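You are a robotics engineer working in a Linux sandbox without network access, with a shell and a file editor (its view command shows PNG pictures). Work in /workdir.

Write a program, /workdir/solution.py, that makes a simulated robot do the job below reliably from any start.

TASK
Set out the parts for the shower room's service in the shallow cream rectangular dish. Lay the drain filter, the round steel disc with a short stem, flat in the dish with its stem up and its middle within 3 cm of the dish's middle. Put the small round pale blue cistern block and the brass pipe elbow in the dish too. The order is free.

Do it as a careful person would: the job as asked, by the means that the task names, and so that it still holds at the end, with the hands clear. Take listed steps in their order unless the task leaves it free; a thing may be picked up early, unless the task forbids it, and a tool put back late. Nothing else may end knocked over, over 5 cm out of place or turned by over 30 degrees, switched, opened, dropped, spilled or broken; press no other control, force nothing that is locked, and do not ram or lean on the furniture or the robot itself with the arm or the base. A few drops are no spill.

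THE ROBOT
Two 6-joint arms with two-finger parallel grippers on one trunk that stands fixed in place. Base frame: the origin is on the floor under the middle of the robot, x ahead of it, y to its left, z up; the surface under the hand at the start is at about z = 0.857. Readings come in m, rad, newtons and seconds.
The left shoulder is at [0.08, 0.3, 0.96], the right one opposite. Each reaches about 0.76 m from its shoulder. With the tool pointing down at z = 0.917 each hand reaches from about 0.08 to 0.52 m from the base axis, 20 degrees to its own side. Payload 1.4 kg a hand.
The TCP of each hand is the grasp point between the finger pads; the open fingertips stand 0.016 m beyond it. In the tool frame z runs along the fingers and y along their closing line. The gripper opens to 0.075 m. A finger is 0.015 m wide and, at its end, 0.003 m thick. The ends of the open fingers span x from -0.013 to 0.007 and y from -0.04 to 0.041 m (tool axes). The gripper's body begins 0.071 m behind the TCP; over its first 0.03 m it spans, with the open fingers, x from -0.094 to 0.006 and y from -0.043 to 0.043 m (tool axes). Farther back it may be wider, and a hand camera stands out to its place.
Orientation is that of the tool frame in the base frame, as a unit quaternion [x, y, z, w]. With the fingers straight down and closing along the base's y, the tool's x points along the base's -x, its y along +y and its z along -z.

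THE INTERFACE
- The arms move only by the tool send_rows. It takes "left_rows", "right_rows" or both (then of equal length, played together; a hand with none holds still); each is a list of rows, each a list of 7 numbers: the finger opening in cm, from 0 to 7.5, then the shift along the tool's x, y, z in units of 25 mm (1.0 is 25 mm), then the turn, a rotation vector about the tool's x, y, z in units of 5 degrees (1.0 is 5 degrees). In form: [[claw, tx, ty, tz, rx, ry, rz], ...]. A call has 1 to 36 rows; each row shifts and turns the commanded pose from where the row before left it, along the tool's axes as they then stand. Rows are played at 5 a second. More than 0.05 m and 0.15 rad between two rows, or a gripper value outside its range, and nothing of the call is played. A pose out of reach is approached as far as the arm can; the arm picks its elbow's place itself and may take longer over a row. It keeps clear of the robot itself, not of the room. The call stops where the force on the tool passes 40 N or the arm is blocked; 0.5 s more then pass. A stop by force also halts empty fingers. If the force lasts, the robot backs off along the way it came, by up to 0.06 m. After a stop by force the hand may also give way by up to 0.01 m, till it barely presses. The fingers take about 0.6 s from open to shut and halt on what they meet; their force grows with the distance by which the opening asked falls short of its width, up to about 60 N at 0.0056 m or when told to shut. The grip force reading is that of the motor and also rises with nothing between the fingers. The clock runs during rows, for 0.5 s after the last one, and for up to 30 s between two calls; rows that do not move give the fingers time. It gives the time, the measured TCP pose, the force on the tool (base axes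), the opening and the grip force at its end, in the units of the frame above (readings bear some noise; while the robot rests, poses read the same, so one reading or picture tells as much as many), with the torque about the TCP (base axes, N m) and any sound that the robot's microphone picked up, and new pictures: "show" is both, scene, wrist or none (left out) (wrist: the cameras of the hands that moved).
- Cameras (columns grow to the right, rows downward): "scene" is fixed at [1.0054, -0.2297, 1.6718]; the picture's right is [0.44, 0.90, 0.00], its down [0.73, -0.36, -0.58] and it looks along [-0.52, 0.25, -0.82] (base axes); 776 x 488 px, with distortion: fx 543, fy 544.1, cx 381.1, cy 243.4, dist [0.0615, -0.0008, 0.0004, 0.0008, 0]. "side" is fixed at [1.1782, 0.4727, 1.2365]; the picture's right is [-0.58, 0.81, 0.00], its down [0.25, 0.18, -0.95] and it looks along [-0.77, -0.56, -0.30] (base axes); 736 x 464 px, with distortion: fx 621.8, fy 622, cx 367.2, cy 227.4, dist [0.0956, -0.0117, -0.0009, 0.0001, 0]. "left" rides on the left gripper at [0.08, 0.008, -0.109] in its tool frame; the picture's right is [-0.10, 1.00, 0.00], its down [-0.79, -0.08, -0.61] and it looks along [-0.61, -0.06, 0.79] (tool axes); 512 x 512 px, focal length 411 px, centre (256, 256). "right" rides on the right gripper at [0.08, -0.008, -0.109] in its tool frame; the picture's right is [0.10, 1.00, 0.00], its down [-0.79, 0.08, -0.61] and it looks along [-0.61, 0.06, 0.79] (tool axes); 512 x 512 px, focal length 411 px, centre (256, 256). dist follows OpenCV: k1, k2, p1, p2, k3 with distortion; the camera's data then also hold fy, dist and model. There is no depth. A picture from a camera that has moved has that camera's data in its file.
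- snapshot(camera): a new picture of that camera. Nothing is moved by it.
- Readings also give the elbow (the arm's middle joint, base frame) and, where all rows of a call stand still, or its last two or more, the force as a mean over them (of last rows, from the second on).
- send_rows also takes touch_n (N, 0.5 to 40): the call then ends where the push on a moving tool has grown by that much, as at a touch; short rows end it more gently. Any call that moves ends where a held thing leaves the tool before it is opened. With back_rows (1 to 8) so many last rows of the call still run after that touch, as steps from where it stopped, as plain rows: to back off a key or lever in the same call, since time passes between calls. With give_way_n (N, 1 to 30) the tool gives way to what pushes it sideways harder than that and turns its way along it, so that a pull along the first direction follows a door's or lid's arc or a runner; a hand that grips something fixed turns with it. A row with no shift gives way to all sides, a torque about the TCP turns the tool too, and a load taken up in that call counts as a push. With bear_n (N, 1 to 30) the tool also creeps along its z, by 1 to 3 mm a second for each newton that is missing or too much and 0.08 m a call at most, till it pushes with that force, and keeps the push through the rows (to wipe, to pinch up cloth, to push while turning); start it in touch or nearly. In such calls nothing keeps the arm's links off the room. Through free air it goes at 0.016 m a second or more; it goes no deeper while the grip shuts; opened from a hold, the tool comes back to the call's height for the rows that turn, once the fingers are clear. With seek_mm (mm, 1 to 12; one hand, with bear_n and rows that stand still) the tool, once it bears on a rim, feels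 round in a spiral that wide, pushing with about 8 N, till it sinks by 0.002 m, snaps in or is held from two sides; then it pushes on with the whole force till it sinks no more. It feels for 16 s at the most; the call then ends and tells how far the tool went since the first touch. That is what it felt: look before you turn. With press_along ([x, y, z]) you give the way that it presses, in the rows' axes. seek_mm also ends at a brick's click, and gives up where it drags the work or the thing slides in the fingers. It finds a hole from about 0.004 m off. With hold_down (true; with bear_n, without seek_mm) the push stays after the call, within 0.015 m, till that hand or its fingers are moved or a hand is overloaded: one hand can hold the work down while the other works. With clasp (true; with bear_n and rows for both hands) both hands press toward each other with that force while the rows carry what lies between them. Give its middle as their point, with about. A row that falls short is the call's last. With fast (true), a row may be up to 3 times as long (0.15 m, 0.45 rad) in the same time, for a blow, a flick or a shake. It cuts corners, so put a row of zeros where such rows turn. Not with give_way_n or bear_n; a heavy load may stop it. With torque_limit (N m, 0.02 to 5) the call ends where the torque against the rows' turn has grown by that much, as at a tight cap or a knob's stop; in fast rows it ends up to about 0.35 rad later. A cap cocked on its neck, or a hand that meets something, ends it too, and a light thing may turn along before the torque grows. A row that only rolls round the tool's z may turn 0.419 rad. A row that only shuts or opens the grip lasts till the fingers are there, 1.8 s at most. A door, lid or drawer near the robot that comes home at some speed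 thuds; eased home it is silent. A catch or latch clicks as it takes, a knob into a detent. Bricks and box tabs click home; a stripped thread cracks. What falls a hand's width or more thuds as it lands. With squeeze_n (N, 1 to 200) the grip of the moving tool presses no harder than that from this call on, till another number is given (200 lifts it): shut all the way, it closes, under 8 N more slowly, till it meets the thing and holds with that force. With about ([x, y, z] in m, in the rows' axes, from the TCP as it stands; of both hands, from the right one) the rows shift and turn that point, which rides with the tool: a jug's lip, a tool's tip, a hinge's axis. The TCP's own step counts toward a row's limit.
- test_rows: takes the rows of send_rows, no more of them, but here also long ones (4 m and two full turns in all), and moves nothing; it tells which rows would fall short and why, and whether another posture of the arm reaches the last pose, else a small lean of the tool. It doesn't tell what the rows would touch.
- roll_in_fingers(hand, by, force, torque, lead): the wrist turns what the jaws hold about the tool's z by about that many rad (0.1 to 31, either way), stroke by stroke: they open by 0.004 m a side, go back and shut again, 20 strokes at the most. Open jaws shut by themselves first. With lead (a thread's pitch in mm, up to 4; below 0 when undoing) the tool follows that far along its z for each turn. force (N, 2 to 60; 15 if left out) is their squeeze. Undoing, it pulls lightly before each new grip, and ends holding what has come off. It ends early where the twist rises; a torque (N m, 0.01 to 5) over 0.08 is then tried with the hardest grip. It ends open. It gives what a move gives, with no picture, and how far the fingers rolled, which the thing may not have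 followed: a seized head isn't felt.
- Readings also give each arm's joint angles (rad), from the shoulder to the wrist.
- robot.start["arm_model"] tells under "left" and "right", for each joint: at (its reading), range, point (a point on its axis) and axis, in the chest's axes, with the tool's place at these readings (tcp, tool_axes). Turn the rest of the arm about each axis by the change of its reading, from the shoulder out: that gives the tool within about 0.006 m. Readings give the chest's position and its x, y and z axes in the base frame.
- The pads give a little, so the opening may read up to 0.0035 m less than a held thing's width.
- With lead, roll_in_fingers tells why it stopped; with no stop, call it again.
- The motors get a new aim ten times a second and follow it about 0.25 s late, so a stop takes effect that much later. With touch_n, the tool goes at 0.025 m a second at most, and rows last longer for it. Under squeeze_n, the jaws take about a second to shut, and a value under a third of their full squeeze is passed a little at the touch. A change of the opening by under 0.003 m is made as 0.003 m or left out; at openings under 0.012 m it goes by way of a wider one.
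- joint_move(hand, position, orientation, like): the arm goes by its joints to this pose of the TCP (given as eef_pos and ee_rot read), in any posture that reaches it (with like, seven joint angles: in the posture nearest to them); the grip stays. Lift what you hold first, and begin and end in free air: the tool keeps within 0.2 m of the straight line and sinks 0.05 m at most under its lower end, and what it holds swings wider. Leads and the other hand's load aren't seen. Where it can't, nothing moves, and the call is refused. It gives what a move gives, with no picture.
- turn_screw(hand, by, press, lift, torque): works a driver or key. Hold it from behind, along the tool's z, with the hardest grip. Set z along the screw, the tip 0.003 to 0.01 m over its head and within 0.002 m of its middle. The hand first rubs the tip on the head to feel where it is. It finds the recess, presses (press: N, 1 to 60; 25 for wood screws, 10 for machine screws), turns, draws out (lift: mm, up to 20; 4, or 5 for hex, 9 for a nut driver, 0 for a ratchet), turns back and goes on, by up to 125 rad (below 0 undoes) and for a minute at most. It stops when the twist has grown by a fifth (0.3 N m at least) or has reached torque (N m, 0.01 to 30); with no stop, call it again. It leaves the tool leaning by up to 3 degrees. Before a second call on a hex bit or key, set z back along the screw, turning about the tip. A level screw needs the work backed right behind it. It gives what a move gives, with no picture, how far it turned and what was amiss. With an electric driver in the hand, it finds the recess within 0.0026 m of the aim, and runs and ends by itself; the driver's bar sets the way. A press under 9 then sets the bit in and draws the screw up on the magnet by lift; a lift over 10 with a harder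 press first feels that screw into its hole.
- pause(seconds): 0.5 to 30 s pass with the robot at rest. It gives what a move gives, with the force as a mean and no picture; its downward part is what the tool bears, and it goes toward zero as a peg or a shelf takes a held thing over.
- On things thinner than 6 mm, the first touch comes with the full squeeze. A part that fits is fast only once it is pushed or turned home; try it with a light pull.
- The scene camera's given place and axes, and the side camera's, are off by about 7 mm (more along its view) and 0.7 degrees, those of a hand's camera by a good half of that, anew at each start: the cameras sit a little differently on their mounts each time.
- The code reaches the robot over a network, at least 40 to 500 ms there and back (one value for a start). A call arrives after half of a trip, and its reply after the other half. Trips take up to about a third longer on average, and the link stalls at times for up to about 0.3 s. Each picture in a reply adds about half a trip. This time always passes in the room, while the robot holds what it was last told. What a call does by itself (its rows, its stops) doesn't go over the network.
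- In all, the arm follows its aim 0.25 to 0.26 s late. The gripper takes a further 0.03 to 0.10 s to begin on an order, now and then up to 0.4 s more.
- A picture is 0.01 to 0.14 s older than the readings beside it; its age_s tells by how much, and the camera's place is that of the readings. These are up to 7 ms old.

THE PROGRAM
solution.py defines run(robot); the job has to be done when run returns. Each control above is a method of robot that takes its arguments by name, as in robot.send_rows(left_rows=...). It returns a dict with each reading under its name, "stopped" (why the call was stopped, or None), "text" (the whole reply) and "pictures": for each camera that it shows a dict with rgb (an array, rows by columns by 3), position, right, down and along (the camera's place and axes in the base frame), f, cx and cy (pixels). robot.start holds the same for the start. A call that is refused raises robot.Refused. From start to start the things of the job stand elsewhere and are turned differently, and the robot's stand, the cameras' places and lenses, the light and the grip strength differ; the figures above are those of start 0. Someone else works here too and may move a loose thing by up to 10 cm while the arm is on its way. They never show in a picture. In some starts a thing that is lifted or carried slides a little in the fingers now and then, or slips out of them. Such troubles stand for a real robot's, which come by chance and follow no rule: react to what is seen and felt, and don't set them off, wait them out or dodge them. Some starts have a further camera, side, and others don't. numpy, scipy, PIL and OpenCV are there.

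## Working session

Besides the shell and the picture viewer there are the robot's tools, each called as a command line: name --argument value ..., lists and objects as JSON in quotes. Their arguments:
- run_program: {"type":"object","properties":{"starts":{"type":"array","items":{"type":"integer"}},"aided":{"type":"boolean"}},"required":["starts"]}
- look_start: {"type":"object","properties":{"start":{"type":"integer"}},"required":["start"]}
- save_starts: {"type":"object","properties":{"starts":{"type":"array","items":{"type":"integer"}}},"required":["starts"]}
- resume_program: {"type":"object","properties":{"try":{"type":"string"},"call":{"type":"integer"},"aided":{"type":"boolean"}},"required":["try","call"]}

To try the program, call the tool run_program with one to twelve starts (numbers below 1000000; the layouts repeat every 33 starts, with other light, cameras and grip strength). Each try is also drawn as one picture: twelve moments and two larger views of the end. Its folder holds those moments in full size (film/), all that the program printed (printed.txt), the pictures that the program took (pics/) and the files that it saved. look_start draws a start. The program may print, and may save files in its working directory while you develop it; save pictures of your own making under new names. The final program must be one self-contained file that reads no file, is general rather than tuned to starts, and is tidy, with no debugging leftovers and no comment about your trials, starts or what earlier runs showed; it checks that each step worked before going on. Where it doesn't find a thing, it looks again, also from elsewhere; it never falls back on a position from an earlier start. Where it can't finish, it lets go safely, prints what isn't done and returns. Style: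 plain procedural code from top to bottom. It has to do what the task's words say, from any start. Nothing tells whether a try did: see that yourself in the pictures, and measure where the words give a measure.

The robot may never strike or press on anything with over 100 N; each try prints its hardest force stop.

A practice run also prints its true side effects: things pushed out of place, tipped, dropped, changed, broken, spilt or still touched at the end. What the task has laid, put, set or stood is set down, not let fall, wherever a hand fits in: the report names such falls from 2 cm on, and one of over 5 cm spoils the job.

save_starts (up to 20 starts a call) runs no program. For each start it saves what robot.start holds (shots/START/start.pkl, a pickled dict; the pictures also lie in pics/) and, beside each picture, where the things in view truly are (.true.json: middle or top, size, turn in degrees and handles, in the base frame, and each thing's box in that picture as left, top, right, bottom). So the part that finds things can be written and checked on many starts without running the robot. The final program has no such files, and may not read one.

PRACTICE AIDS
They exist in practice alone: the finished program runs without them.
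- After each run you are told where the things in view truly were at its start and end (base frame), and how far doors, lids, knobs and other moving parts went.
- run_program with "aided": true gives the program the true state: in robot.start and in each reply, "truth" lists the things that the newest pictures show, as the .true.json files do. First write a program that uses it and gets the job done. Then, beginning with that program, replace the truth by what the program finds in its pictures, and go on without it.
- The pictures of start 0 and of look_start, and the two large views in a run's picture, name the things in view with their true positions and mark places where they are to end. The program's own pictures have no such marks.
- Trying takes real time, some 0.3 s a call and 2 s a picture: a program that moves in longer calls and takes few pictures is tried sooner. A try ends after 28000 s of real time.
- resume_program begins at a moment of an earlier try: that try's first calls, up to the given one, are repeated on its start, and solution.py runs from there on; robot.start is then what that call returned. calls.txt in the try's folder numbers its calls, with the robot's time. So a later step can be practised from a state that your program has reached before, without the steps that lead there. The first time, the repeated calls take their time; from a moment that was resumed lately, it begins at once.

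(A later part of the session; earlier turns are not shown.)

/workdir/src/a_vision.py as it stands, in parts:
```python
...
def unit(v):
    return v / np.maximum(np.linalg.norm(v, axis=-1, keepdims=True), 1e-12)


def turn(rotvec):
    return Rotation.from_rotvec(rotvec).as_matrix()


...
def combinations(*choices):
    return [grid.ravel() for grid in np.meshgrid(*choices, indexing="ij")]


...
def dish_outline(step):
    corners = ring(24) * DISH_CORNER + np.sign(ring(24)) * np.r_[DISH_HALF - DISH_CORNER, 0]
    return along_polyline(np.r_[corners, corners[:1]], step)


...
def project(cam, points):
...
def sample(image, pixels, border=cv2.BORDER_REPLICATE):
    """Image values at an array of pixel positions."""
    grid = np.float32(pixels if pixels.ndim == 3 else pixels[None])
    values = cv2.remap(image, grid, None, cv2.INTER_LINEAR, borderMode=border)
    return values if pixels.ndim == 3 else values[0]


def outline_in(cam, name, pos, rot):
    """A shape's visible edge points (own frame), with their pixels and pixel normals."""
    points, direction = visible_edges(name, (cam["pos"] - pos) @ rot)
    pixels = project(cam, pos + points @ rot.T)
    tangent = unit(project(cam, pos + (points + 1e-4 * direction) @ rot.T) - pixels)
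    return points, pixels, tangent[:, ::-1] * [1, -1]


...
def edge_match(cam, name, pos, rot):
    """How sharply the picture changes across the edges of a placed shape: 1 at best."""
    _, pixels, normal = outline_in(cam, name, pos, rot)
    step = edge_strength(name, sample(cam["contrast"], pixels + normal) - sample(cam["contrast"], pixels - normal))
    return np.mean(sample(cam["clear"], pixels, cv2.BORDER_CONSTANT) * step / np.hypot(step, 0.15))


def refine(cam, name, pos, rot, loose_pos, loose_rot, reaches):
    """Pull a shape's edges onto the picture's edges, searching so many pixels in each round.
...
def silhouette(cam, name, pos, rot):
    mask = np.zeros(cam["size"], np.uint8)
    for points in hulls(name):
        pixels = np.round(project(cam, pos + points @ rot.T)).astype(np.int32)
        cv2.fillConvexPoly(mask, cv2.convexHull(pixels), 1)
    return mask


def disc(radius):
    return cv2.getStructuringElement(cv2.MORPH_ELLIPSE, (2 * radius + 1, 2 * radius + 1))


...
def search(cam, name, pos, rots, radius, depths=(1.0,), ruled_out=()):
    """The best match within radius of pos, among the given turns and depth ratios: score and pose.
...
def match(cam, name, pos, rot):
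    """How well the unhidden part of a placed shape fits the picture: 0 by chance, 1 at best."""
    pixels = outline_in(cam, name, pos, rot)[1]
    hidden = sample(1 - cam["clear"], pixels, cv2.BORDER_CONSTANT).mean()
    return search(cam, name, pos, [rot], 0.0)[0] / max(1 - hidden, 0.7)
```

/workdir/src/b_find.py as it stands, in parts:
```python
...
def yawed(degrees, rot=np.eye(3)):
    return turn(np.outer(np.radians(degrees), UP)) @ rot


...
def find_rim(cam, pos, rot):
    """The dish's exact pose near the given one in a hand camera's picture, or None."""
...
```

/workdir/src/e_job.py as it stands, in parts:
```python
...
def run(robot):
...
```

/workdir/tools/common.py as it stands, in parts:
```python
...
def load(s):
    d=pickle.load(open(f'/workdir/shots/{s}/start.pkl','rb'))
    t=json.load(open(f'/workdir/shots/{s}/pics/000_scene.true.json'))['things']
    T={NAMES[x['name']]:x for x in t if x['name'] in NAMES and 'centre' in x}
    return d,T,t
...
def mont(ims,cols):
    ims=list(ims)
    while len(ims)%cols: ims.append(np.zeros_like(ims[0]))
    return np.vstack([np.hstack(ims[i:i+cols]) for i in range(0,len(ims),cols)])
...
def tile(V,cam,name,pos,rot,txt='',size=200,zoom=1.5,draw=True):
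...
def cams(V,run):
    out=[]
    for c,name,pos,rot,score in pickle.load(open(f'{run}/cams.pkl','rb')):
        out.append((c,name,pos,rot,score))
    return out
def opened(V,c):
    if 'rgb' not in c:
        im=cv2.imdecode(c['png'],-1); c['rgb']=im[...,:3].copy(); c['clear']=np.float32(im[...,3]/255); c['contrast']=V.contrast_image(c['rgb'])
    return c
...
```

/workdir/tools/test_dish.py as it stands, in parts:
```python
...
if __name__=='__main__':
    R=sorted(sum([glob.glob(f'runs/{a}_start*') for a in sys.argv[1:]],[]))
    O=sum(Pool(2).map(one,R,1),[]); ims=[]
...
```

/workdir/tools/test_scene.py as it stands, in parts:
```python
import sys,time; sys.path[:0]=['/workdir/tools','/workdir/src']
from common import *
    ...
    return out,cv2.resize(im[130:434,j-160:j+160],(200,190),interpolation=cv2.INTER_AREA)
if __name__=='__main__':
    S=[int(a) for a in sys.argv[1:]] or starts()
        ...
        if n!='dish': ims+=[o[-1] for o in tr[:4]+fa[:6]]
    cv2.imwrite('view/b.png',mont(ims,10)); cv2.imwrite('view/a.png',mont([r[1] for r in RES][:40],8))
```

```bash
cd /workdir && python3 - <<'E'
import glob,re,numpy as np
np.set_printoptions(suppress=True,linewidth=200)
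for f in sorted(glob.glob('runs/01[1-5]_start*/log.txt')):
    S={'left':[],'right':[]}
    for l in open(f):
        m=re.match(r'(\d+)  dish (\w+) shift \[(.*?)\] twist \[(.*?)\]',l)
        if m: S[m[2]].append([float(v) for v in (m[3]+' '+m[4]).split()])
    print(f[5:-8].ljust(12),*[f"{h[0]} n{len(v):2d} med {np.median(v,0).round().astype(int)} dev {np.abs(v-np.median(v,0)).max(0).round().astype(int)}" for h,v in S.items() if v])
E
```

```text
011_start18  l n 2 med [26  6  3  1 -2  0] dev [0 0 1 0 0 0] r n 8 med [28  0 -1  0  1  0] dev [6 3 4 1 0 1]
011_start5   l n 2 med [-12   2 -10  -2   0   1] dev [0 0 0 0 0 0] r n 4 med [ -9   4 -15   2   3  -1] dev [1 3 1 0 0 0]
011_start8   l n 2 med [ 10   3 -26  -1   3   1] dev [0 0 1 0 0 0] r n 5 med [  8   4 -15   1  -1   0] dev [ 7 13 12  1  1  1]
011_start9   l n 7 med [ 18   4 -10   0   3   0] dev [2 1 1 0 0 0] r n 2 med [ 21   4 -15   3   3  -3] dev [0 0 0 0 0 0]
014_start10  r n 9 med [ 9 -2 -1 -2  4  1] dev [2 6 1 2 1 1]
014_start18  l n33 med [26  6  3  1 -2  0] dev [19  6 17  5  4  3] r n 8 med [28  1  0  0  1  0] dev [9 3 5 1 0 1]
014_start19  l n 7 med [ 2  2 25  2 -1 -1] dev [1 1 1 0 0 0]
014_start44  l n 2 med [-11 -15   6  -1  -1   1] dev [0 0 0 0 0 0] r n 5 med [-11 -12   5  -1   0   0] dev [0 0 1 0 0 0]
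014_start66  l n 2 med [-11  21 -13   0   5   0] dev [0 0 1 0 0 0] r n 4 med [-18  17  -3   0   0   0] dev [1 1 0 0 0 0]
014_start67  l n 2 med [ 4 10 -5 -2  0  1] dev [1 0 1 0 0 0] r n 4 med [ 0 10 -4  1 -1  0] dev [2 2 1 0 0 0]
014_start68  l n 2 med [ 0 18  3  2  0 -1] dev [1 0 1 0 0 0] r n 4 med [-1 -9  2 -3  0  2] dev [1 1 1 0 0 0]
014_start69  l n 2 med [-2 -7  5  0 -1  0] dev [0 0 0 0 0 0] r n 4 med [-2 -6  1  0  2  0] dev [1 3 1 0 0 0]
015_start12  l n 7 med [-19 -12   8  -3   1   1] dev [4 4 1 0 1 0] r n13 med [-10 -18   2   0   3   0] dev [ 4 12  1  1  1  1]
015_start13  l n 4 med [  5 -18   2  -3   0   2] dev [3 4 1 0 2 0] r n17 med [  4 -16  -1   3   1  -1] dev [1 3 1 0 0 0]
015_start3   l n 9 med [0 8 3 0 0 0] dev [4 3 1 0 0 0] r n13 med [0 8 0 0 2 0] dev [4 3 1 1 1 0]
```

```bash
cd /workdir && export OMP_NUM_THREADS=1 OPENBLAS_NUM_THREADS=1 && grep -n -B14 'see 219 ' runs/014_start18/log.txt | cut -c1-250; grep -n  -e 'STOP' runs/014_start18/log.txt | cut -c1-200| tail -5; cat > tools/test_rim.py <<'E'
import sys,time; sys.path[:0]=['/workdir/tools','/workdir/src']
from common import *
import e_job as V, dev
from multiprocessing import Pool
np.set_printoptions(suppress=True,linewidth=200)
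def one(run):
    cv2.setNumThreads(1); out=[]; seen=[]; rng=np.random.default_rng(1)
    try: L=cams(V,run)
    except Exception as e: return out
    for k,(c,name,pos,rot,score) in enumerate(L):
        T=c['truth']
        if name!='dish' or score<.25 or c['size'][0]!=512: continue
        key=np.r_[c['pos'],c['rot'][:,2]*.1]
        if any(np.abs(key-q).max()<.02 for q in seen) and score>.55: continue
        seen.append(key); cam=opened(V,c); R=[]
        for j in range(3):
            d=V.turn(rng.normal(0,.03,3)); p=cam['pos']+d@(pos-cam['pos'])+rng.normal(0,.012,3)
            t=time.time(); V.find_rim(cam,p,d@rot); R.append(dev._S['last']); t=time.time()-t
        b=max(R+[(pos,rot,V.edge_match(cam,'rim',pos,rot))],key=lambda r:r[2])
        w=max(R,key=lambda r:np.linalg.norm(r[0]-b[0]))
        out.append((run,k,b[2],w[2],np.linalg.norm(w[0]-b[0]),t,[tile(V,cam,'dish',r[0],r[1],f'{run[5:]} {k} {r[2]:.2f} {np.linalg.norm(r[0]-b[0])*1000:.0f}',size=260,zoom=1.15) for r in(b,w)],np.linalg.norm(pos-b[0]),score))
    return out
if __name__=='__main__':
    R=sorted(sum([glob.glob(f'runs/{a}_start*') for a in sys.argv[1:]],[]))
    O=sum(Pool(2).map(one,R,1),[]); O.sort(key=lambda o:-max(o[4],o[7]))
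    print(len(O),'time',np.mean([o[5] for o in O]))
    for o in O[:14]: print(o[0],o[1],'best %.2f worst %.2f dev %.0f | run %.2f dev %.0f'%(o[2],o[3],o[4]*1000,o[8],o[7]*1000))
    cv2.imwrite('view/a.png',mont(sum([o[6] for o in O[:9]],[]),6))
E
timeout 550 python3 tools/test_rim.py 011 014 015
```

```text
563-731  lies block [72.1 24.1 16.5] tilt 0.1
564-737   see 213 elbow [ 0.623 -0.027  0.867] 0.47
565-737  grasp left elbow cost 4.9 az -29.0 tilt 40.0 hi 0 sh 0.0 open 0.058 grip 2 spare 0.009
566-741    move left [ 0.607 -0.002  0.918] [ 5.2 -0.8  2.5] [0. 0. 0.]
567-741   see 214 elbow [ 0.608 -0.022  0.88 ] 0.39
568-741  follow elbow [-14.9   5.3  13.4]
569-744 STOP None clock: 743.7 left_eef_pos: [0.5813, -0.007, 0.9438] left_ee_rot: [0.464, 0.818, -0.148, 0.305] left_contact_force: [-3.1, 2.2, -0.2] left_ft_torque: [-0.03, -0.05, 0.05] left_opening: 0.075 left_grip_
570-746  dishcheck [1. 1. 0.] 0.8 0.8
571-746   see 215 dish [0.63  0.083 0.87 ] 0.54
572-746  dish left shift [32.4 -0.1  2.6] twist [ 1.1  1.5 -0.1]
573-746   see 216 elbow [0.624 0.063 0.874] 0.35
574-746   see 217 block [0.55  0.069 0.884] 0.59
575-746   see 218 filter [0.619 0.083 0.873] 0.52
576-754  dishcheck [1. 1. 0.] 0.82 0.82
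577:754   see 219 dish [0.619 0.081 0.885] 0.53
22:35 STOP stopped in row 3 (left hand): the held thing left the tool; the commanded pose is now the measured one clock: 34.8 left_eef_pos: [0.6531, 0.2812, 0.9262] left_ee_rot: [0.01, 0.944, 0.002, 0
94:139 STOP stopped in row 5 (right hand): the held thing left the tool; the commanded pose is now the measured one clock: 138.8 left_eef_pos: [0.306, 0.298, 1.034] left_ee_rot: [0.0, 0.99, 0.008, 0.1
116:174 STOP stopped in row 5 (right hand): the held thing left the tool; the commanded pose is now the measured one clock: 174.4 left_eef_pos: [0.306, 0.2979, 1.034] left_ee_rot: [0.0, 0.99, 0.008, 0
142:218 STOP stopped in row 11 (right hand): the held thing left the tool; the commanded pose is now the measured one clock: 217.7 left_eef_pos: [0.306, 0.298, 1.034] left_ee_rot: [0.0, 0.99, 0.008, 0
569:744 STOP None clock: 743.7 left_eef_pos: [0.5813, -0.007, 0.9438] left_ee_rot: [0.464, 0.818, -0.148, 0.305] left_contact_force: [-3.1, 2.2, -0.2] left_ft_torque: [-0.03, -0.05, 0.05] left_opening
70 time 0.6981808968952724
runs/011_start8 25 best 0.64 worst 0.55 dev 18 | run 0.54 dev 18
runs/011_start8 10 best 0.55 worst 0.45 dev 17 | run 0.55 dev 0
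runs/014_start18 40 best 0.60 worst 0.55 dev 15 | run 0.60 dev 0
runs/014_start18 38 best 0.32 worst 0.31 dev 8 | run 0.31 dev 11
runs/011_start18 18 best 0.47 worst 0.45 dev 10 | run 0.44 dev 8
runs/014_start18 39 best 0.34 worst 0.30 dev 10 | run 0.34 dev 0
runs/011_start18 6 best 0.59 worst 0.55 dev 8 | run 0.59 dev 0
runs/014_start18 47 best 0.47 worst 0.43 dev 8 | run 0.43 dev 8
runs/014_start18 9 best 0.64 worst 0.59 dev 8 | run 0.64 dev 0
runs/011_start18 10 best 0.75 worst 0.71 dev 7 | run 0.75 dev 0
runs/014_start18 22 best 0.66 worst 0.62 dev 7 | run 0.66 dev 0
runs/015_start13 6 best 0.73 worst 0.69 dev 7 | run 0.73 dev 0
runs/015_start13 15 best 0.71 worst 0.69 dev 5 | run 0.71 dev 0
runs/015_start12 56 best 0.43 worst 0.40 dev 5 | run 0.43 dev 0
```

View /workdir/view/a.png

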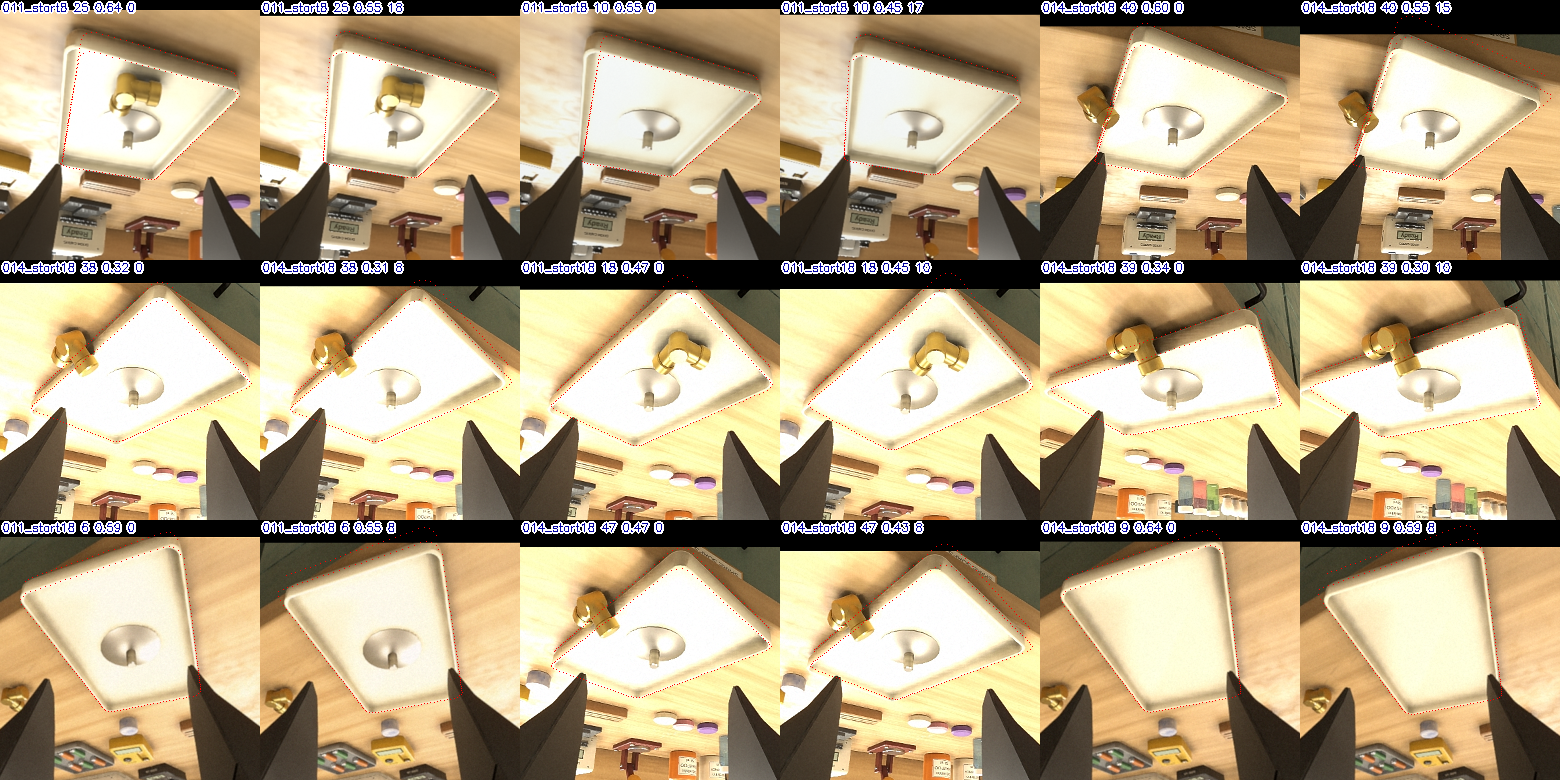

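```bash
cd /workdir && sed -n 589,615p runs/014_start18/log.txt | cut -c1-150; cat > /tmp/t3.py <<'E'
import sys; sys.path[:0]=['/workdir/tools','/workdir/src']
from common import *
import e_job as V
np.set_printoptions(suppress=True,linewidth=200,precision=3)
M=pickle.load(open('runs/014_start18/moves.pkl','rb'))
for a,r in M:
    if 735<r['clock']<775:
        print(r['clock'],r['left_eef_pos'],a['left'][0][0],r['left_joint angles'],r['stopped'])
        if 'out of reach' in r['text']: print(r['text'][-700:])
E
python3 /tmp/t3.py
```

```text
754   see 230 filter [0.552 0.044 0.858] 0.35
754   see 231 filter [0.56  0.118 0.873] 0.3
765  dishcheck [1. 1. 0.] 0.76 0.8
765   see 232 dish [0.642 0.082 0.905] 0.19
765  lies filter [ 5.5 -1.5  5.7] tilt 1.8
765  lies block [71.7 22.5 16.5] tilt 0.1
770 TRUTH FAIL filter -6,0 h4 tilt0 | elbow -18,-91 h-7 tilt41 | block -72,-26 h4 tilt0
770 END {'block', 'filter'}
736.6 [0.4906, 0.0203, 0.9678] [0.488 0.018 0.96 ] [0.59, 0.681, 0.0, 0.995, 0.962, 1.63, 0.051] None
741.3 [0.5823, -0.009, 0.9171] [ 0.578 -0.007  0.91 ] [0.48, 1.061, 0.0, 0.571, 0.883, 1.258, -0.452] None
743.7 [0.5813, -0.007, 0.9438] [ 0.575 -0.006  0.958] [0.48, 1.134, 0.0, 0.319, 1.058, 1.267, -0.452] None
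48, 1.134, 0.0, 0.319, 1.058, 1.267, -0.452]
left_elbow: [0.29, 0.18, 1.0719]
left hand out of reach, approached as far as the arm can: row 3 (row 3: the arm can't take that pose from this posture; short by 0.022 m and 0.017 rad)
right_eef_pos: [0.3036, -0.3036, 1.0359]
right_ee_rot: [-0.004, 0.987, -0.005, 0.158]
right_contact_force: [2.9, 0.9, 1.5]
right_ft_torque: [0.01, -0.03, 0.0]
right_opening: 0.075
right_grip_force: 0.0
right_joint angles: [-0.007, -0.209, 0.0, 1.782, 1.251, 1.576, -0.017]
right_elbow: [0.0249, -0.3, 1.218]
left joints allow a turn about the tool's z of: [1.571, 0.0]
chest position: [0.0001, 0.0, 0.9601]
chest axes: [[1.0, 0.0, 0.0], [0.0, 1.0, 0.0], [0.0, 0.0, 1.0]]
746.3 [0.451, 0.1219, 1.0145] [0.448 0.125 1.02 ] [0.443, 0.323, 0.0, 1.344, 0.976, 1.627, 0.049] None
753.5 [0.4257, 0.0751, 1.0009] [0.426 0.075 1.007] [0.642, 0.269, 0.0, 1.497, 0.852, 1.932, 0.511] None
764.8 [0.4352, 0.1908, 0.9883] [0.434 0.191 0.992] [0.204, -0.08, 0.0, 2.046, 0.382, 1.283, -0.407] None
770.2 [0.287, 0.2936, 1.049] [0.284 0.294 1.052] [0.119, -0.283, 0.0, 1.791, 1.292, 1.709, 0.054] None
```

```bash
cd /workdir && export OMP_NUM_THREADS=1 OPENBLAS_NUM_THREADS=1 && cat > tools/rimcands.py <<'E'
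import sys,time; sys.path[:0]=['/workdir/tools','/workdir/src']
from common import *
import e_job as V
from multiprocessing import Pool
def one(run):
    cv2.setNumThreads(1); out=[]; seen=[]
    try: L=cams(V,run)
    except Exception as e: return out
    for k,(c,name,pos,rot,score) in enumerate(L):
        if name!='dish' or score<.25 or c['size'][0]!=512: continue
        key=np.r_[c['pos'],c['rot'][:,2]*.1]
        if sum(np.abs(key-q).max()<.02 for q in seen)>(score<.58)*2: continue
        seen.append(key); c0=dict(c); cam=opened(V,c); R=[]
        across=V.unit(np.cross(pos-cam['pos'],V.UP))
        for pitch,depth in zip(*V.combinations([-.1,-.05,0,.05,.1],[.85,.9,.95,1,1.05,1.1,1.15])):
            _,*rough=V.search(cam,'dish',pos,V.yawed([-4,0,4],V.turn(pitch*across)@rot),.06,[depth])
            for reaches in ((24,16,12,8,5,3,2,2),(9,7,5,3,2,2)):
                p=V.refine(cam,'rim',*rough,[.03]*3,[.05,.05,.1],reaches); R.append((V.edge_match(cam,'rim',*p),*p))
        R.sort(key=lambda r:-r[0]); K=[]
        for r in R:
            if r[0]>R[0][0]-.25 and all(np.linalg.norm(r[1]-q[1])>.002 for q in K): K.append(r)
        out.append((run,k,c0,K))
    return out
if __name__=='__main__':
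    R=sorted(sum([glob.glob(f'runs/{a}_start*') for a in sys.argv[1:]],[]))
    O=sum(Pool(2).map(one,R,1),[]); pickle.dump(O,open('/tmp/rimcands.pkl','wb')); print(len(O),np.mean([len(o[3]) for o in O]))
E
timeout 570 python3 tools/rimcands.py 007 008 009 010 011 012 013 014 015
cat > /tmp/t4.py <<'E'
import sys,time; sys.path[:0]=['/workdir/tools','/workdir/src']
from common import *
import e_job as V
O=pickle.load(open('/tmp/rimcands.pkl','rb')); F=[]
for run,k,c,K in O:
    cam=opened(V,c); f=[]
    for s,p,r in K:
        ins=V.silhouette(cam,'dish',p,r); band=(cv2.dilate(ins,V.disc(9))-cv2.dilate(ins,V.disc(1))>0)&(cam['clear']>0)
        inner=(ins-cv2.erode(ins,V.disc(7))>0)&(cam['clear']>0)
        n=len(V.outline_in(cam,'rim',p,r)[0])
        f.append([s,n,*cam['contrast'][band].mean(0),*cam['contrast'][inner].mean(0),V.edge_match(cam,'dish',p,r)])
    F.append(np.array(f))
pickle.dump(F,open('/tmp/rimfeat.pkl','wb'))
E
python3 /tmp/t4.py
cat > /tmp/t5.py <<'E'
import sys,time; sys.path[:0]=['/workdir/tools','/workdir/src']
from common import *
import e_job as V
O=pickle.load(open('/tmp/rimcands.pkl','rb')); F=pickle.load(open('/tmp/rimfeat.pkl','rb')); ims=[]; M=[]
for (run,k,c,K),f in zip(O,F):
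    s=f[:,0]+2*(f[:,3]-f[:,6])
    j=np.argmax(s); d=np.linalg.norm(K[j][1]-K[0][1])
    far=np.array([np.linalg.norm(q[1]-K[j][1])>.008 for q in K])
    if far.any(): M.append((s[j]-s[far].max(),f[~far,0].max()-f[far,0].max()))
    if d>.005:
        cam=opened(V,c); ims+=[tile(V,cam,'dish',K[i][1],K[i][2],f'{run[5:]} {k} {f[i,0]:.2f} {s[i]:.2f} d{d*1000:.0f}',size=300,zoom=1.1) for i in(0,j)]
print(len(ims)//2,np.percentile(M,[0,5,10,25,50],axis=0).round(2).T); cv2.imwrite('view/a.png',mont(ims[:24],6))
E
python3 /tmp/t5.py
```

```text
90 12.311111111111112
16 [[ 0.    0.01  0.02  0.07  0.12]
 [-0.23 -0.19 -0.06  0.06  0.1 ]]
```

View /workdir/view/a.png

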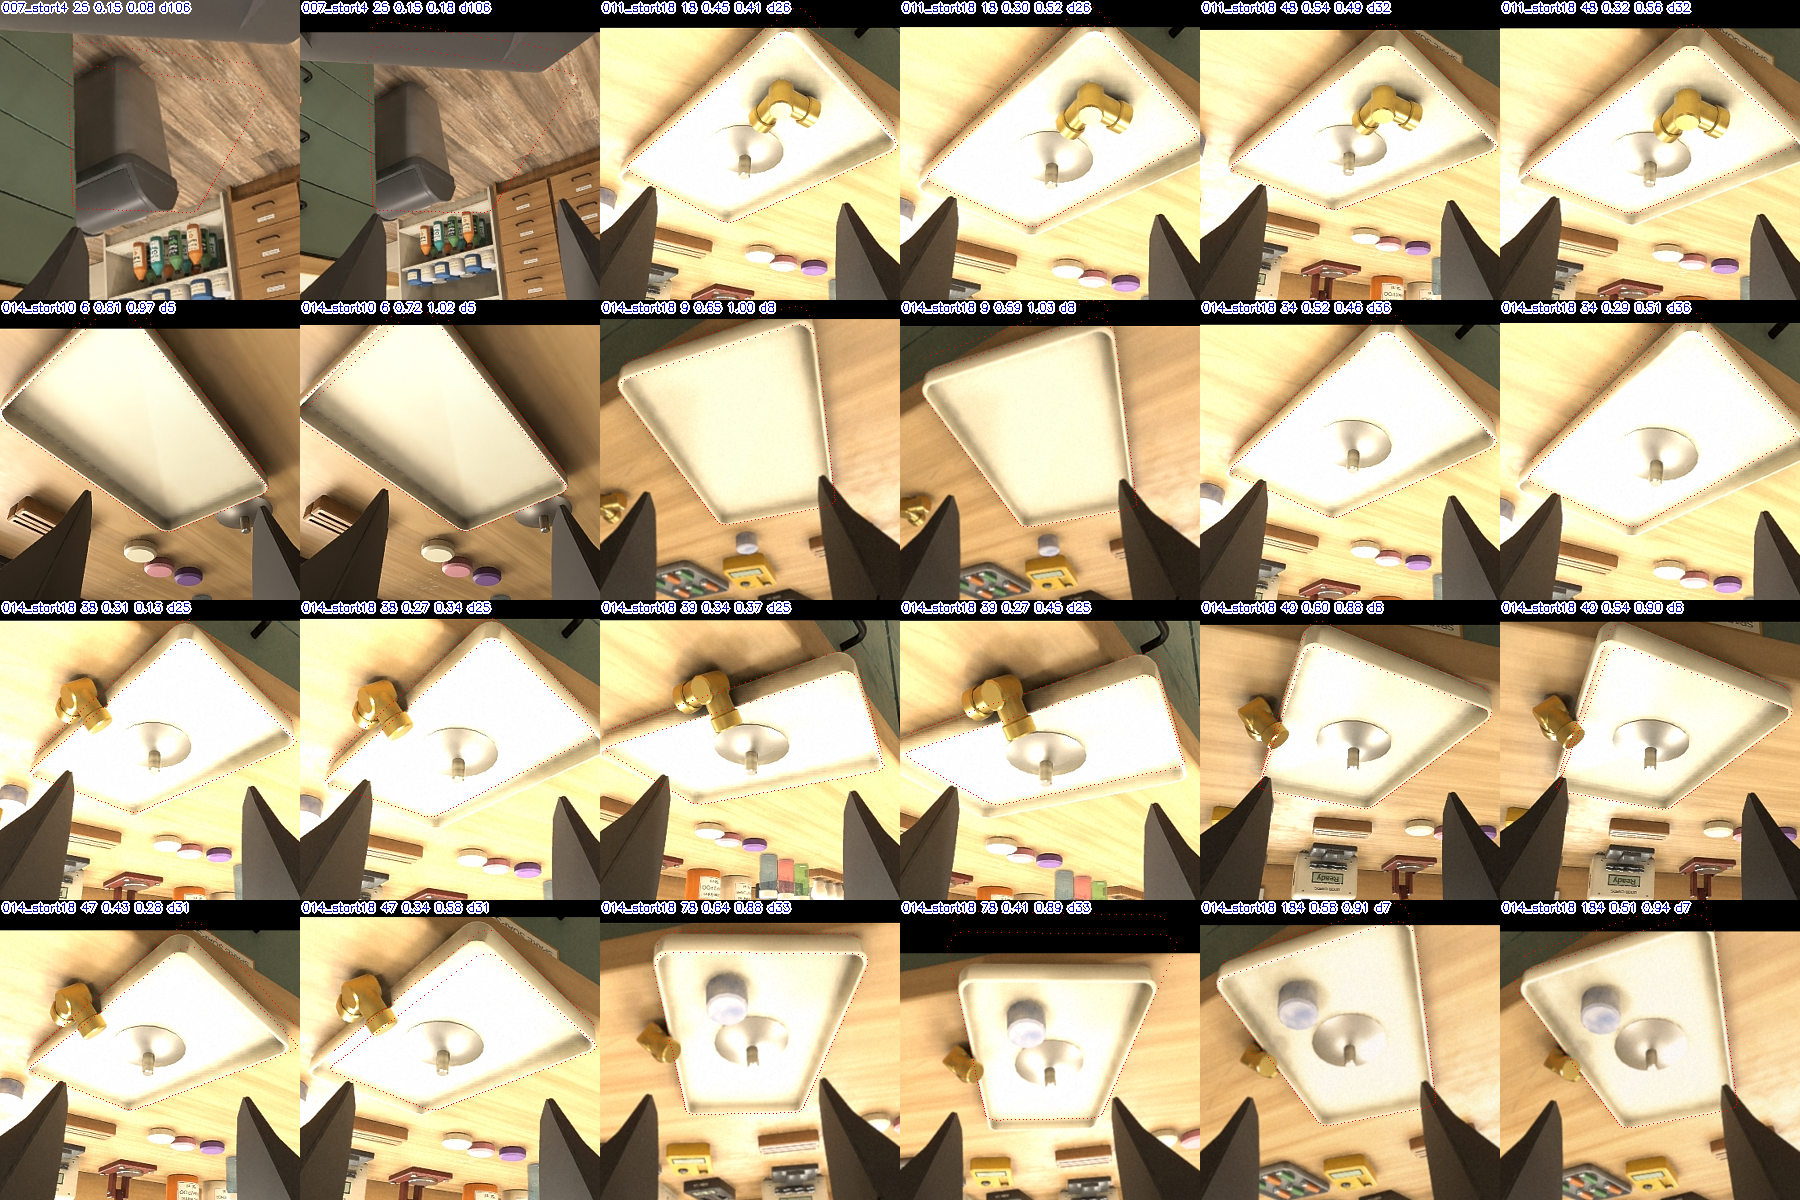

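```bash
cd /workdir && export OMP_NUM_THREADS=1 OPENBLAS_NUM_THREADS=1 && cat > /tmp/t6.py <<'E'
import sys,time; sys.path[:0]=['/workdir/tools','/workdir/src']
from common import *
import e_job as V
np.set_printoptions(suppress=True,linewidth=200,precision=2)
O=pickle.load(open('/tmp/rimcands.pkl','rb')); F=pickle.load(open('/tmp/rimfeat.pkl','rb')); ims=[]
for (run,k,c,K),f in zip(O,F):
    if ('011_start8' in run and k>=10) or ('014_start18' in run and k>190):
        cam=opened(V,c); print(run,k)
        for i in range(min(5,len(K))):
            print('  ',f[i],(K[i][1]*1000).round())
            if k in(10,25,219,193): ims.append(tile(V,cam,'dish',K[i][1],K[i][2],f'{run[5:]} {k} {f[i,0]:.2f}',size=340,zoom=1.05))
        while len(ims)%5: ims.append(ims[-1]*0)
cv2.imwrite('view/a.png',mont(ims[:20],5))
E
python3 /tmp/t6.py
```

```text
runs/011_start8 10
   [  0.55 228.     4.95   0.49   0.71   5.04   0.29   0.5    0.69] [668.   7. 851.]
   [  0.45 271.     5.02   0.48   0.68   5.     0.32   0.51   0.57] [657.  -4. 859.]
   [  0.41 271.     5.18   0.45   0.64   5.23   0.32   0.52   0.49] [642.  -8. 861.]
   [  0.38 229.     5.13   0.47   0.69   5.19   0.34   0.55   0.54] [651.   0. 855.]
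   [  0.38 271.     5.11   0.47   0.67   5.13   0.35   0.55   0.51] [651.  -6. 859.]
runs/011_start8 14
   [  0.5  271.     4.96   0.49   0.68   4.94   0.33   0.52   0.6 ] [660. -16. 855.]
   [  0.43 271.     4.87   0.49   0.71   4.97   0.31   0.51   0.7 ] [672.  -5. 845.]
   [  0.42 271.     5.11   0.46   0.64   5.17   0.33   0.52   0.5 ] [647. -20. 856.]
   [  0.39 271.     5.17   0.41   0.59   5.15   0.33   0.52   0.39] [643. -20. 855.]
   [  0.34 271.     4.9    0.46   0.68   4.94   0.32   0.53   0.65] [672.  -4. 843.]
runs/011_start8 18
   [  0.54 271.     5.03   0.49   0.68   5.02   0.32   0.52   0.59] [668.  -1. 845.]
   [  0.45 271.     5.17   0.46   0.64   5.22   0.33   0.52   0.52] [654.  -4. 847.]
   [  0.41 271.     5.22   0.42   0.6    5.21   0.33   0.53   0.42] [652.  -5. 846.]
   [  0.38 271.     5.23   0.4    0.59   5.22   0.32   0.52   0.45] [653.  -3. 842.]
   [  0.35 228.     5.13   0.47   0.68   5.17   0.35   0.56   0.59] [666.   6. 839.]
runs/014_start18 193
   [  0.48 271.     5.2    0.47   0.8    5.25   0.37   0.65   0.71] [630.  67. 864.]
   [  0.42 271.     5.34   0.36   0.69   5.42   0.25   0.53   0.6 ] [620.  69. 865.]
   [  0.39 272.     5.33   0.36   0.69   5.41   0.26   0.53   0.59] [623.  68. 863.]
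   [  0.34 272.     5.31   0.4    0.77   5.44   0.22   0.49   0.5 ] [605.  71. 864.]
   [  0.34 270.     5.27   0.4    0.72   5.29   0.32   0.57   0.67] [637.  72. 852.]
runs/014_start18 215
   [  0.54 271.     5.13   0.54   0.87   5.27   0.33   0.58   0.7 ] [630.  83. 870.]
   [  0.53 228.     5.14   0.51   0.84   5.32   0.28   0.56   0.58] [641.  75. 861.]
   [  0.52 271.     5.12   0.57   0.86   5.25   0.36   0.62   0.68] [627.  83. 865.]
   [  0.5  271.     5.1    0.42   0.75   5.23   0.26   0.54   0.61] [615.  85. 867.]
   [  0.48 271.     5.13   0.48   0.8    5.25   0.36   0.62   0.61] [623.  83. 864.]
runs/014_start18 219
   [  0.53 271.     4.97   0.59   0.85   5.19   0.35   0.57   0.63] [619.  81. 885.]
   [  0.47 271.     4.97   0.55   0.82   5.09   0.48   0.72   0.57] [599.  84. 885.]
   [  0.44 271.     4.98   0.59   0.86   5.1    0.47   0.71   0.56] [608.  82. 884.]
   [  0.44 271.     4.97   0.56   0.84   5.1    0.48   0.72   0.56] [604.  83. 884.]
   [  0.41 271.     5.01   0.56   0.81   5.23   0.34   0.56   0.57] [623.  82. 893.]
```

View /workdir/view/a.png

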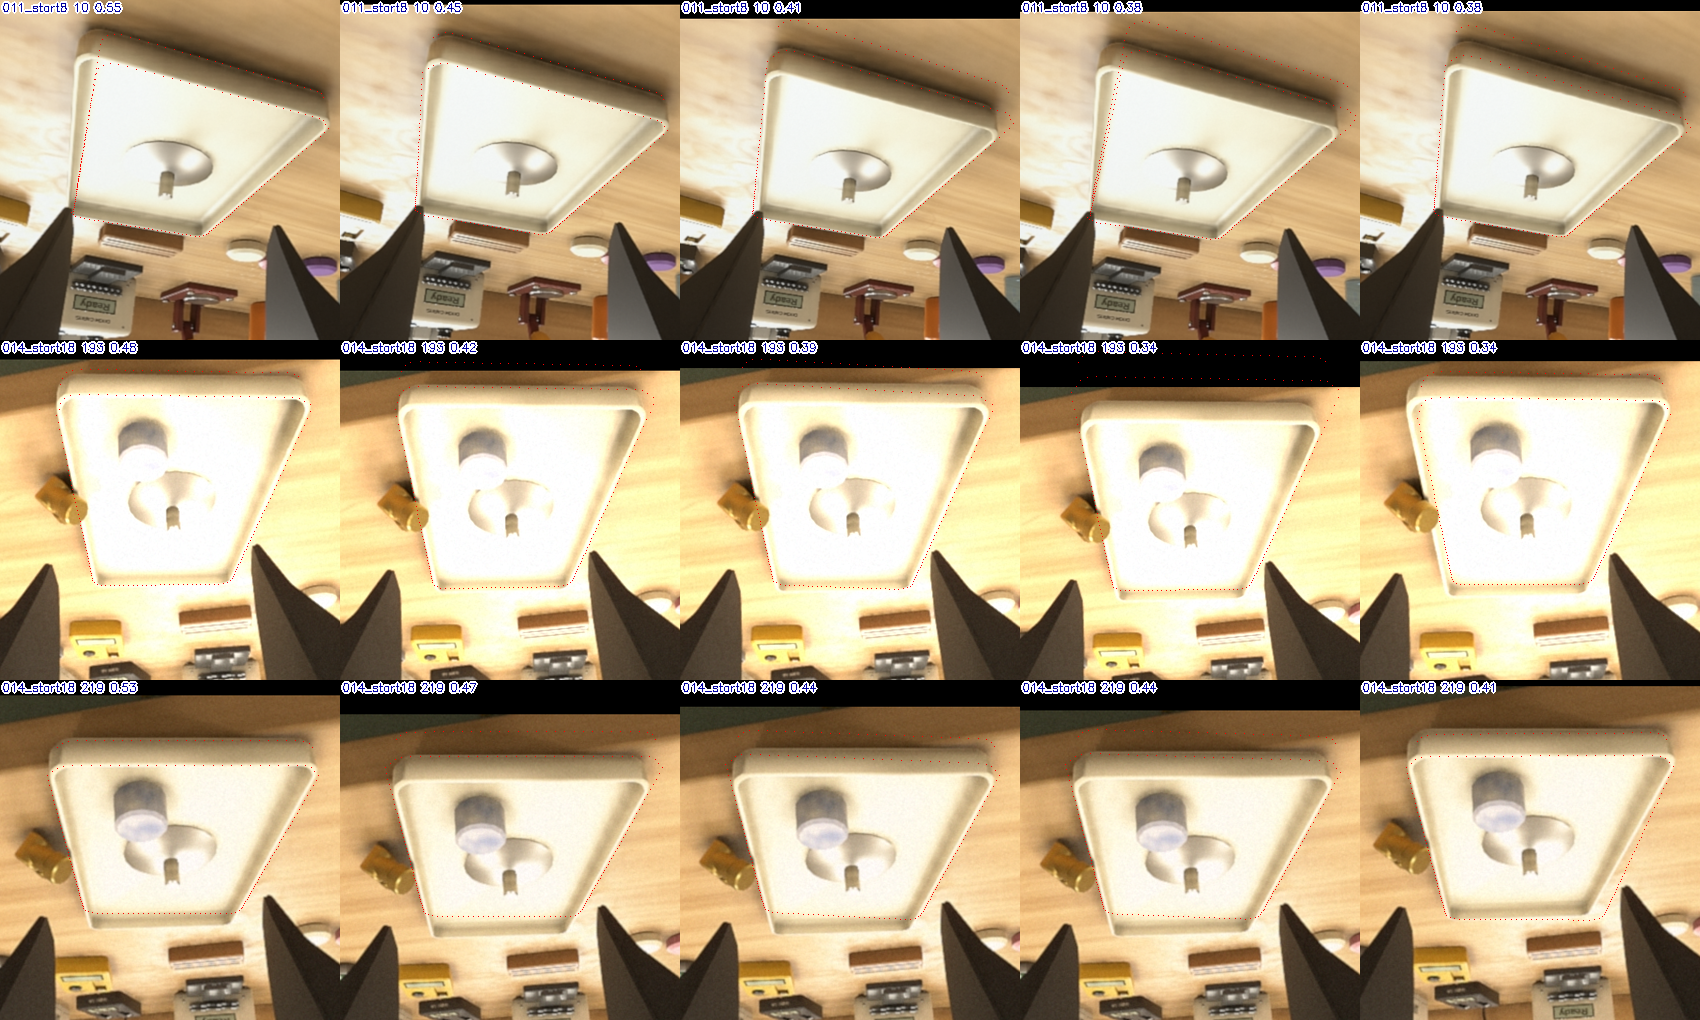

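```bash
cd /workdir && export OMP_NUM_THREADS=1 OPENBLAS_NUM_THREADS=1 && cat > /tmp/t7.py <<'E'
import sys,time; sys.path[:0]=['/workdir/tools','/workdir/src']
from common import *
import e_job as V
np.set_printoptions(suppress=True,linewidth=220,precision=2)
O=pickle.load(open('/tmp/rimcands.pkl','rb'))
pts,d=V.dish_outline(.005); out=np.cross(d,V.UP)
I=np.arange(0,.0201,.001); H=np.arange(0,.0221,.002); A=[]; B=[]
for run,k,c,K in O:
    if K[0][0]<.6: continue
    cam=opened(V,c); _,p,r=K[0]; eye=(cam['pos']-p)@r
    e=np.sum((eye-pts)*out,1)/eye[2]; far=e<-.1; near=e>.3
    a=np.zeros((len(H),len(I))); b=np.zeros((4,9))
    def st(m,i,h,sign):
        P=(pts-i*out+h*V.UP)[m]; px=V.project(cam,p+P@r.T); t=V.unit(V.project(cam,p+(P+1e-4*d[m])@r.T)-px); n=t[:,::-1]*[1,-1]
        s=(V.sample(cam['contrast'],px+n)-V.sample(cam['contrast'],px-n))@V.PALE; w=V.sample(cam['clear'],px,cv2.BORDER_CONSTANT)
        return np.sum(w*s/np.hypot(s,.15))/max(w.sum(),1)
    A.append([[st(far,i,h,1) for i in I] for h in H]); B.append([[st(near,i,h,1) for i in np.arange(-.002,.0081,.001)] for h in (0,.002,.004)])
print(len(A)); print('   ',(I*1000).astype(int))
for h,row in zip(H,np.mean(A,0)): print('%2d '%(h*1000),(row*100).round().astype(int))
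print((np.mean(B,0)*100).round())
E
python3 /tmp/t7.py
```

```text
59
    [ 0  1  2  3  4  5  6  7  8  9 10 11 12 13 14 15 16 17 18 19 20]
 0  [26 26 26 27 26 24 23 21 20 19 18 16 14 13 12 11 10 10  9  9  8]
 2  [22 22 23 27 29 29 28 26 25 23 21 19 17 16 14 13 12 11 11 10 10]
 4  [21 21 22 23 25 26 28 29 30 29 27 24 21 19 17 15 14 13 12 12 11]
 6  [13 16 19 23 26 26 24 24 25 27 29 30 29 27 24 21 18 16 15 14 13]
 8  [ 0  4  9 15 21 25 27 28 26 24 23 24 27 29 30 28 26 23 20 17 15]
10  [-9 -8 -7  0  9 16 21 25 28 28 26 24 22 23 25 27 28 28 27 24 21]
12  [-12 -12 -13 -12  -8  -1   7  15  20  24  26  26  26  25  23  23  23  25  26  26  26]
14  [-21 -17 -17 -16 -14 -10  -6  -1   6  12  16  20  22  23  24  24  24  24  24  24  24]
16  [-43 -41 -32 -24 -18 -13 -10  -8  -4   0   4   7  11  15  18  20  21  23  23  24  24]
18  [  4 -39 -63 -61 -43 -24 -15 -11  -8  -6  -4  -1   2   5   8  10  13  16  18  20  21]
20  [ 71  66  35 -41 -67 -63 -48 -32 -20 -13  -8  -6  -4  -2   1   3   5   7  10  13  15]
22  [ 38  61  71  65  40  -4 -39 -53 -50 -41 -30 -21 -14  -9  -5  -3  -1   1   3   5   7]
[[ -8.  -9. -13. -14.  26.  54.  36.  33.  39.  40.  40.]
 [-10. -15. -11.  35.  52.  31.  37.  40.  40.  39.  39.]
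 [-15.  -1.  39.  43.  33.  38.  40.  39.  38.  39.  40.]]
```

```bash
cd /workdir && export OMP_NUM_THREADS=1 OPENBLAS_NUM_THREADS=1 && sed -i 's/>(score<.58)\*2: continue/>(score<.58)*5: continue/' tools/rimcands.py && timeout 400 python3 tools/rimcands.py 008 009 010 011 012 013 014 015 && cat > /tmp/t4.py <<'E'
import sys,time; sys.path[:0]=['/workdir/tools','/workdir/src']
from common import *
import e_job as V
O=pickle.load(open('/tmp/rimcands.pkl','rb')); F=[]
pts,d=V.dish_outline(.005); out=np.cross(d,V.UP)
for run,k,c,K in O:
    cam=opened(V,c); f=[]
    for s,p,r in K:
        eye=(cam['pos']-p)@r; near=np.sum((eye-pts)*out,1)>0
        def st(i,h,off=0):
            P=(pts-i*out+h*V.UP); px=V.project(cam,p+P@r.T); t=V.unit(V.project(cam,p+(P+1e-4*d)@r.T)-px); n=t[:,::-1]*[1,-1]; px=px-off*n
            s=(V.sample(cam['contrast'],px+n)-V.sample(cam['contrast'],px-n))@V.PALE; w=V.sample(cam['clear'],px,cv2.BORDER_CONSTANT)
            return w*s/np.hypot(s,.15)
        outer=st(.0005,.02); inner=-st(.004,.02); crease=st(.008,.0045); bottom=st(.003,0)
        P=np.array([np.where(near,st(.003,0,o),st(.0005,.02,o)) for o in range(4,18)])
        P=cv2.blur(np.float32(P),(7,1))
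        f.append([s,np.mean(outer*near),np.mean(outer*~near),np.mean(inner*~near),np.mean(crease*~near),np.mean(bottom*near),np.abs(P).max(0).mean(),np.mean(inner*near)])
    F.append(np.array(f))
pickle.dump(F,open('/tmp/rimfeat.pkl','wb'))
np.set_printoptions(suppress=True,linewidth=200,precision=2)
for (run,k,c,K),f in zip(O,F):
    if ('011_start8' in run and k>=10) or ('014_start18' in run and k>200):
        print(run,k)
        for i in range(min(3,len(K))): print('  ',f[i],(K[i][1]*1000).round())
E
python3 /tmp/t4.py
```

```text
86 12.151162790697674
runs/011_start8 10
   [ 0.55  0.28  0.33  0.22  0.1   0.11  0.38 -0.03] [668.   7. 851.]
   [0.45 0.16 0.41 0.24 0.17 0.06 0.2  0.01] [657.  -4. 859.]
   [ 0.41  0.07  0.35  0.31  0.12 -0.04  0.19 -0.05] [642.  -8. 861.]
runs/011_start8 14
   [0.5  0.15 0.4  0.34 0.17 0.04 0.19 0.04] [660. -16. 855.]
   [0.43 0.15 0.48 0.14 0.11 0.02 0.39 0.03] [672.  -5. 845.]
   [ 0.42  0.08  0.35  0.33  0.11 -0.03  0.19 -0.05] [647. -20. 856.]
runs/011_start8 18
   [0.54 0.16 0.45 0.35 0.17 0.06 0.2  0.04] [668.  -1. 845.]
   [ 0.45  0.08  0.37  0.36  0.12 -0.04  0.2  -0.06] [654.  -4. 847.]
   [ 0.41  0.08  0.28  0.37  0.1  -0.04  0.23 -0.06] [652.  -5. 846.]
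runs/011_start8 25
   [0.64 0.3  0.35 0.31 0.11 0.09 0.39 0.03] [680.   9. 837.]
   [0.54 0.16 0.44 0.37 0.19 0.07 0.2  0.05] [669.  -2. 846.]
   [ 0.49  0.08  0.38  0.41  0.15 -0.04  0.2  -0.06] [655.  -6. 847.]
runs/011_start8 30
   [0.53 0.26 0.39 0.14 0.1  0.13 0.37 0.01] [682.   6. 839.]
   [0.5  0.16 0.45 0.29 0.17 0.05 0.2  0.07] [670.  -5. 847.]
   [ 0.44  0.07  0.38  0.35  0.14 -0.04  0.19 -0.06] [657.  -8. 849.]
runs/014_start18 215
   [0.54 0.16 0.4  0.41 0.23 0.12 0.29 0.07] [630.  83. 870.]
   [0.53 0.26 0.26 0.29 0.14 0.14 0.44 0.02] [641.  75. 861.]
   [0.52 0.17 0.5  0.26 0.17 0.15 0.36 0.07] [627.  83. 865.]
runs/014_start18 219
   [0.53 0.15 0.49 0.31 0.16 0.06 0.4  0.04] [619.  81. 885.]
   [ 0.47  0.13  0.43  0.28  0.14  0.01  0.3  -0.07] [599.  84. 885.]
   [ 0.44  0.05  0.46  0.28  0.14  0.    0.31 -0.05] [608.  82. 884.]
```

```bash
cd /workdir && export OMP_NUM_THREADS=1 OPENBLAS_NUM_THREADS=1 && cat > /tmp/t5.py <<'E'
import sys,time; sys.path[:0]=['/workdir/tools','/workdir/src']
from common import *
import e_job as V
O=pickle.load(open('/tmp/rimcands.pkl','rb')); F=pickle.load(open('/tmp/rimfeat.pkl','rb'))
for w in ([1,0,0,0,0,0,0,0],[1,0,0,0,0,0,-.7,0],[1,0,0,0,0,0,-1,0],[1,0,0,0,0,0,-1.5,0],[1,0,0,0,.5,.5,-1,0],[1,0,0,0,1,.5,-1,0],[0,.6,.6,.6,.6,.6,-1,0]):
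    M=[];bad=[]
    for (run,k,c,K),f in zip(O,F):
        if k==219 or 'start4' in run and K[0][0]<.3: continue
        j=1 if '011_start8' in run and k in(10,25,30) else 0
        s=f@w; far=np.array([np.linalg.norm(q[1]-K[j][1])>.009 for q in K])
        if far.any():
            M.append(s[~far].max()-s[far].max())
            if M[-1]<.02: bad.append((run[5:],k,round(M[-1],2),int(1000*np.linalg.norm(K[np.argmax(s-9*~far)][1]-K[j][1]))))
    print(w,np.percentile(M,[0,5,10,25,50]).round(2),bad)
E
python3 /tmp/t5.py | sed 's/np.float64//g'
```

```text
[1, 0, 0, 0, 0, 0, 0, 0] [-0.1   0.    0.03  0.06  0.09] [('011_start18', 18, (0.0), 15), ('011_start8', 10, (-0.1), 17), ('011_start8', 25, (-0.09), 18), ('011_start8', 30, (-0.02), 18), ('014_start18', 38, (0.01), 11), ('014_start18', 47, (0.0), 9), ('014_start18', 215, (0.01), 16)]
[1, 0, 0, 0, 0, 0, -0.7, 0] [-0.01  0.02  0.03  0.05  0.11] [('011_start18', 18, (-0.01), 15), ('014_start18', 40, (0.01), 15), ('014_start18', 47, (0.0), 9), ('014_start18', 193, (0.02), 10)]
[1, 0, 0, 0, 0, 0, -1, 0] [-0.02  0.    0.02  0.05  0.1 ] [('011_start18', 18, (-0.02), 15), ('014_start18', 40, (-0.0), 15), ('014_start18', 47, (0.0), 9), ('014_start18', 193, (-0.0), 10), ('014_start44', 15, (0.0), 43), ('015_start12', 41, (0.02), 14), ('015_start12', 45, (0.01), 14), ('015_start12', 70, (0.01), 13)]
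[1, 0, 0, 0, 0, 0, -1.5, 0] [-0.07 -0.03 -0.    0.03  0.08] [('008_start2', 16, (0.01), 40), ('008_start2', 26, (0.01), 48), ('011_start18', 18, (-0.03), 15), ('011_start9', 3, (-0.02), 16), ('011_start9', 10, (0.02), 17), ('011_start9', 14, (0.01), 17), ('014_start18', 40, (-0.03), 15), ('014_start18', 47, (0.0), 9), ('014_start18', 78, (0.0), 9), ('014_start18', 193, (-0.03), 10), ('014_start18', 215, (-0.0), 29), ('014_start44', 10, (-0.0), 14), ('014_start44', 15, (-0.07), 43), ('015_start12', 41, (0.01), 14), ('015_start12', 45, (-0.01), 14), ('015_start12', 64, (0.01), 23), ('015_start12', 70, (-0.0), 13), ('015_start12', 80, (0.02), 14), ('015_start13', 15, (-0.03), 22)]
[1, 0, 0, 0, 0.5, 0.5, -1, 0] [-0.1   0.02  0.07  0.11  0.18] [('014_start18', 3, (0.01), 18), ('014_start18', 38, (0.01), 11), ('014_start18', 47, (-0.1), 9), ('014_start44', 15, (0.0), 14), ('015_start12', 64, (-0.1), 72)]
[1, 0, 0, 0, 1, 0.5, -1, 0] [-0.25  0.01  0.07  0.1   0.19] [('014_start18', 3, (0.01), 18), ('014_start18', 38, (0.01), 11), ('014_start18', 47, (-0.1), 9), ('014_start44', 15, (0.0), 14), ('015_start12', 64, (-0.25), 72)]
[0, 0.6, 0.6, 0.6, 0.6, 0.6, -1, 0] [-0.12  0.01  0.06  0.11  0.19] [('014_start18', 3, (-0.02), 9), ('014_start18', 38, (0.01), 11), ('014_start18', 47, (-0.12), 9), ('014_start44', 15, (-0.06), 39), ('015_start12', 64, (-0.12), 72)]
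```

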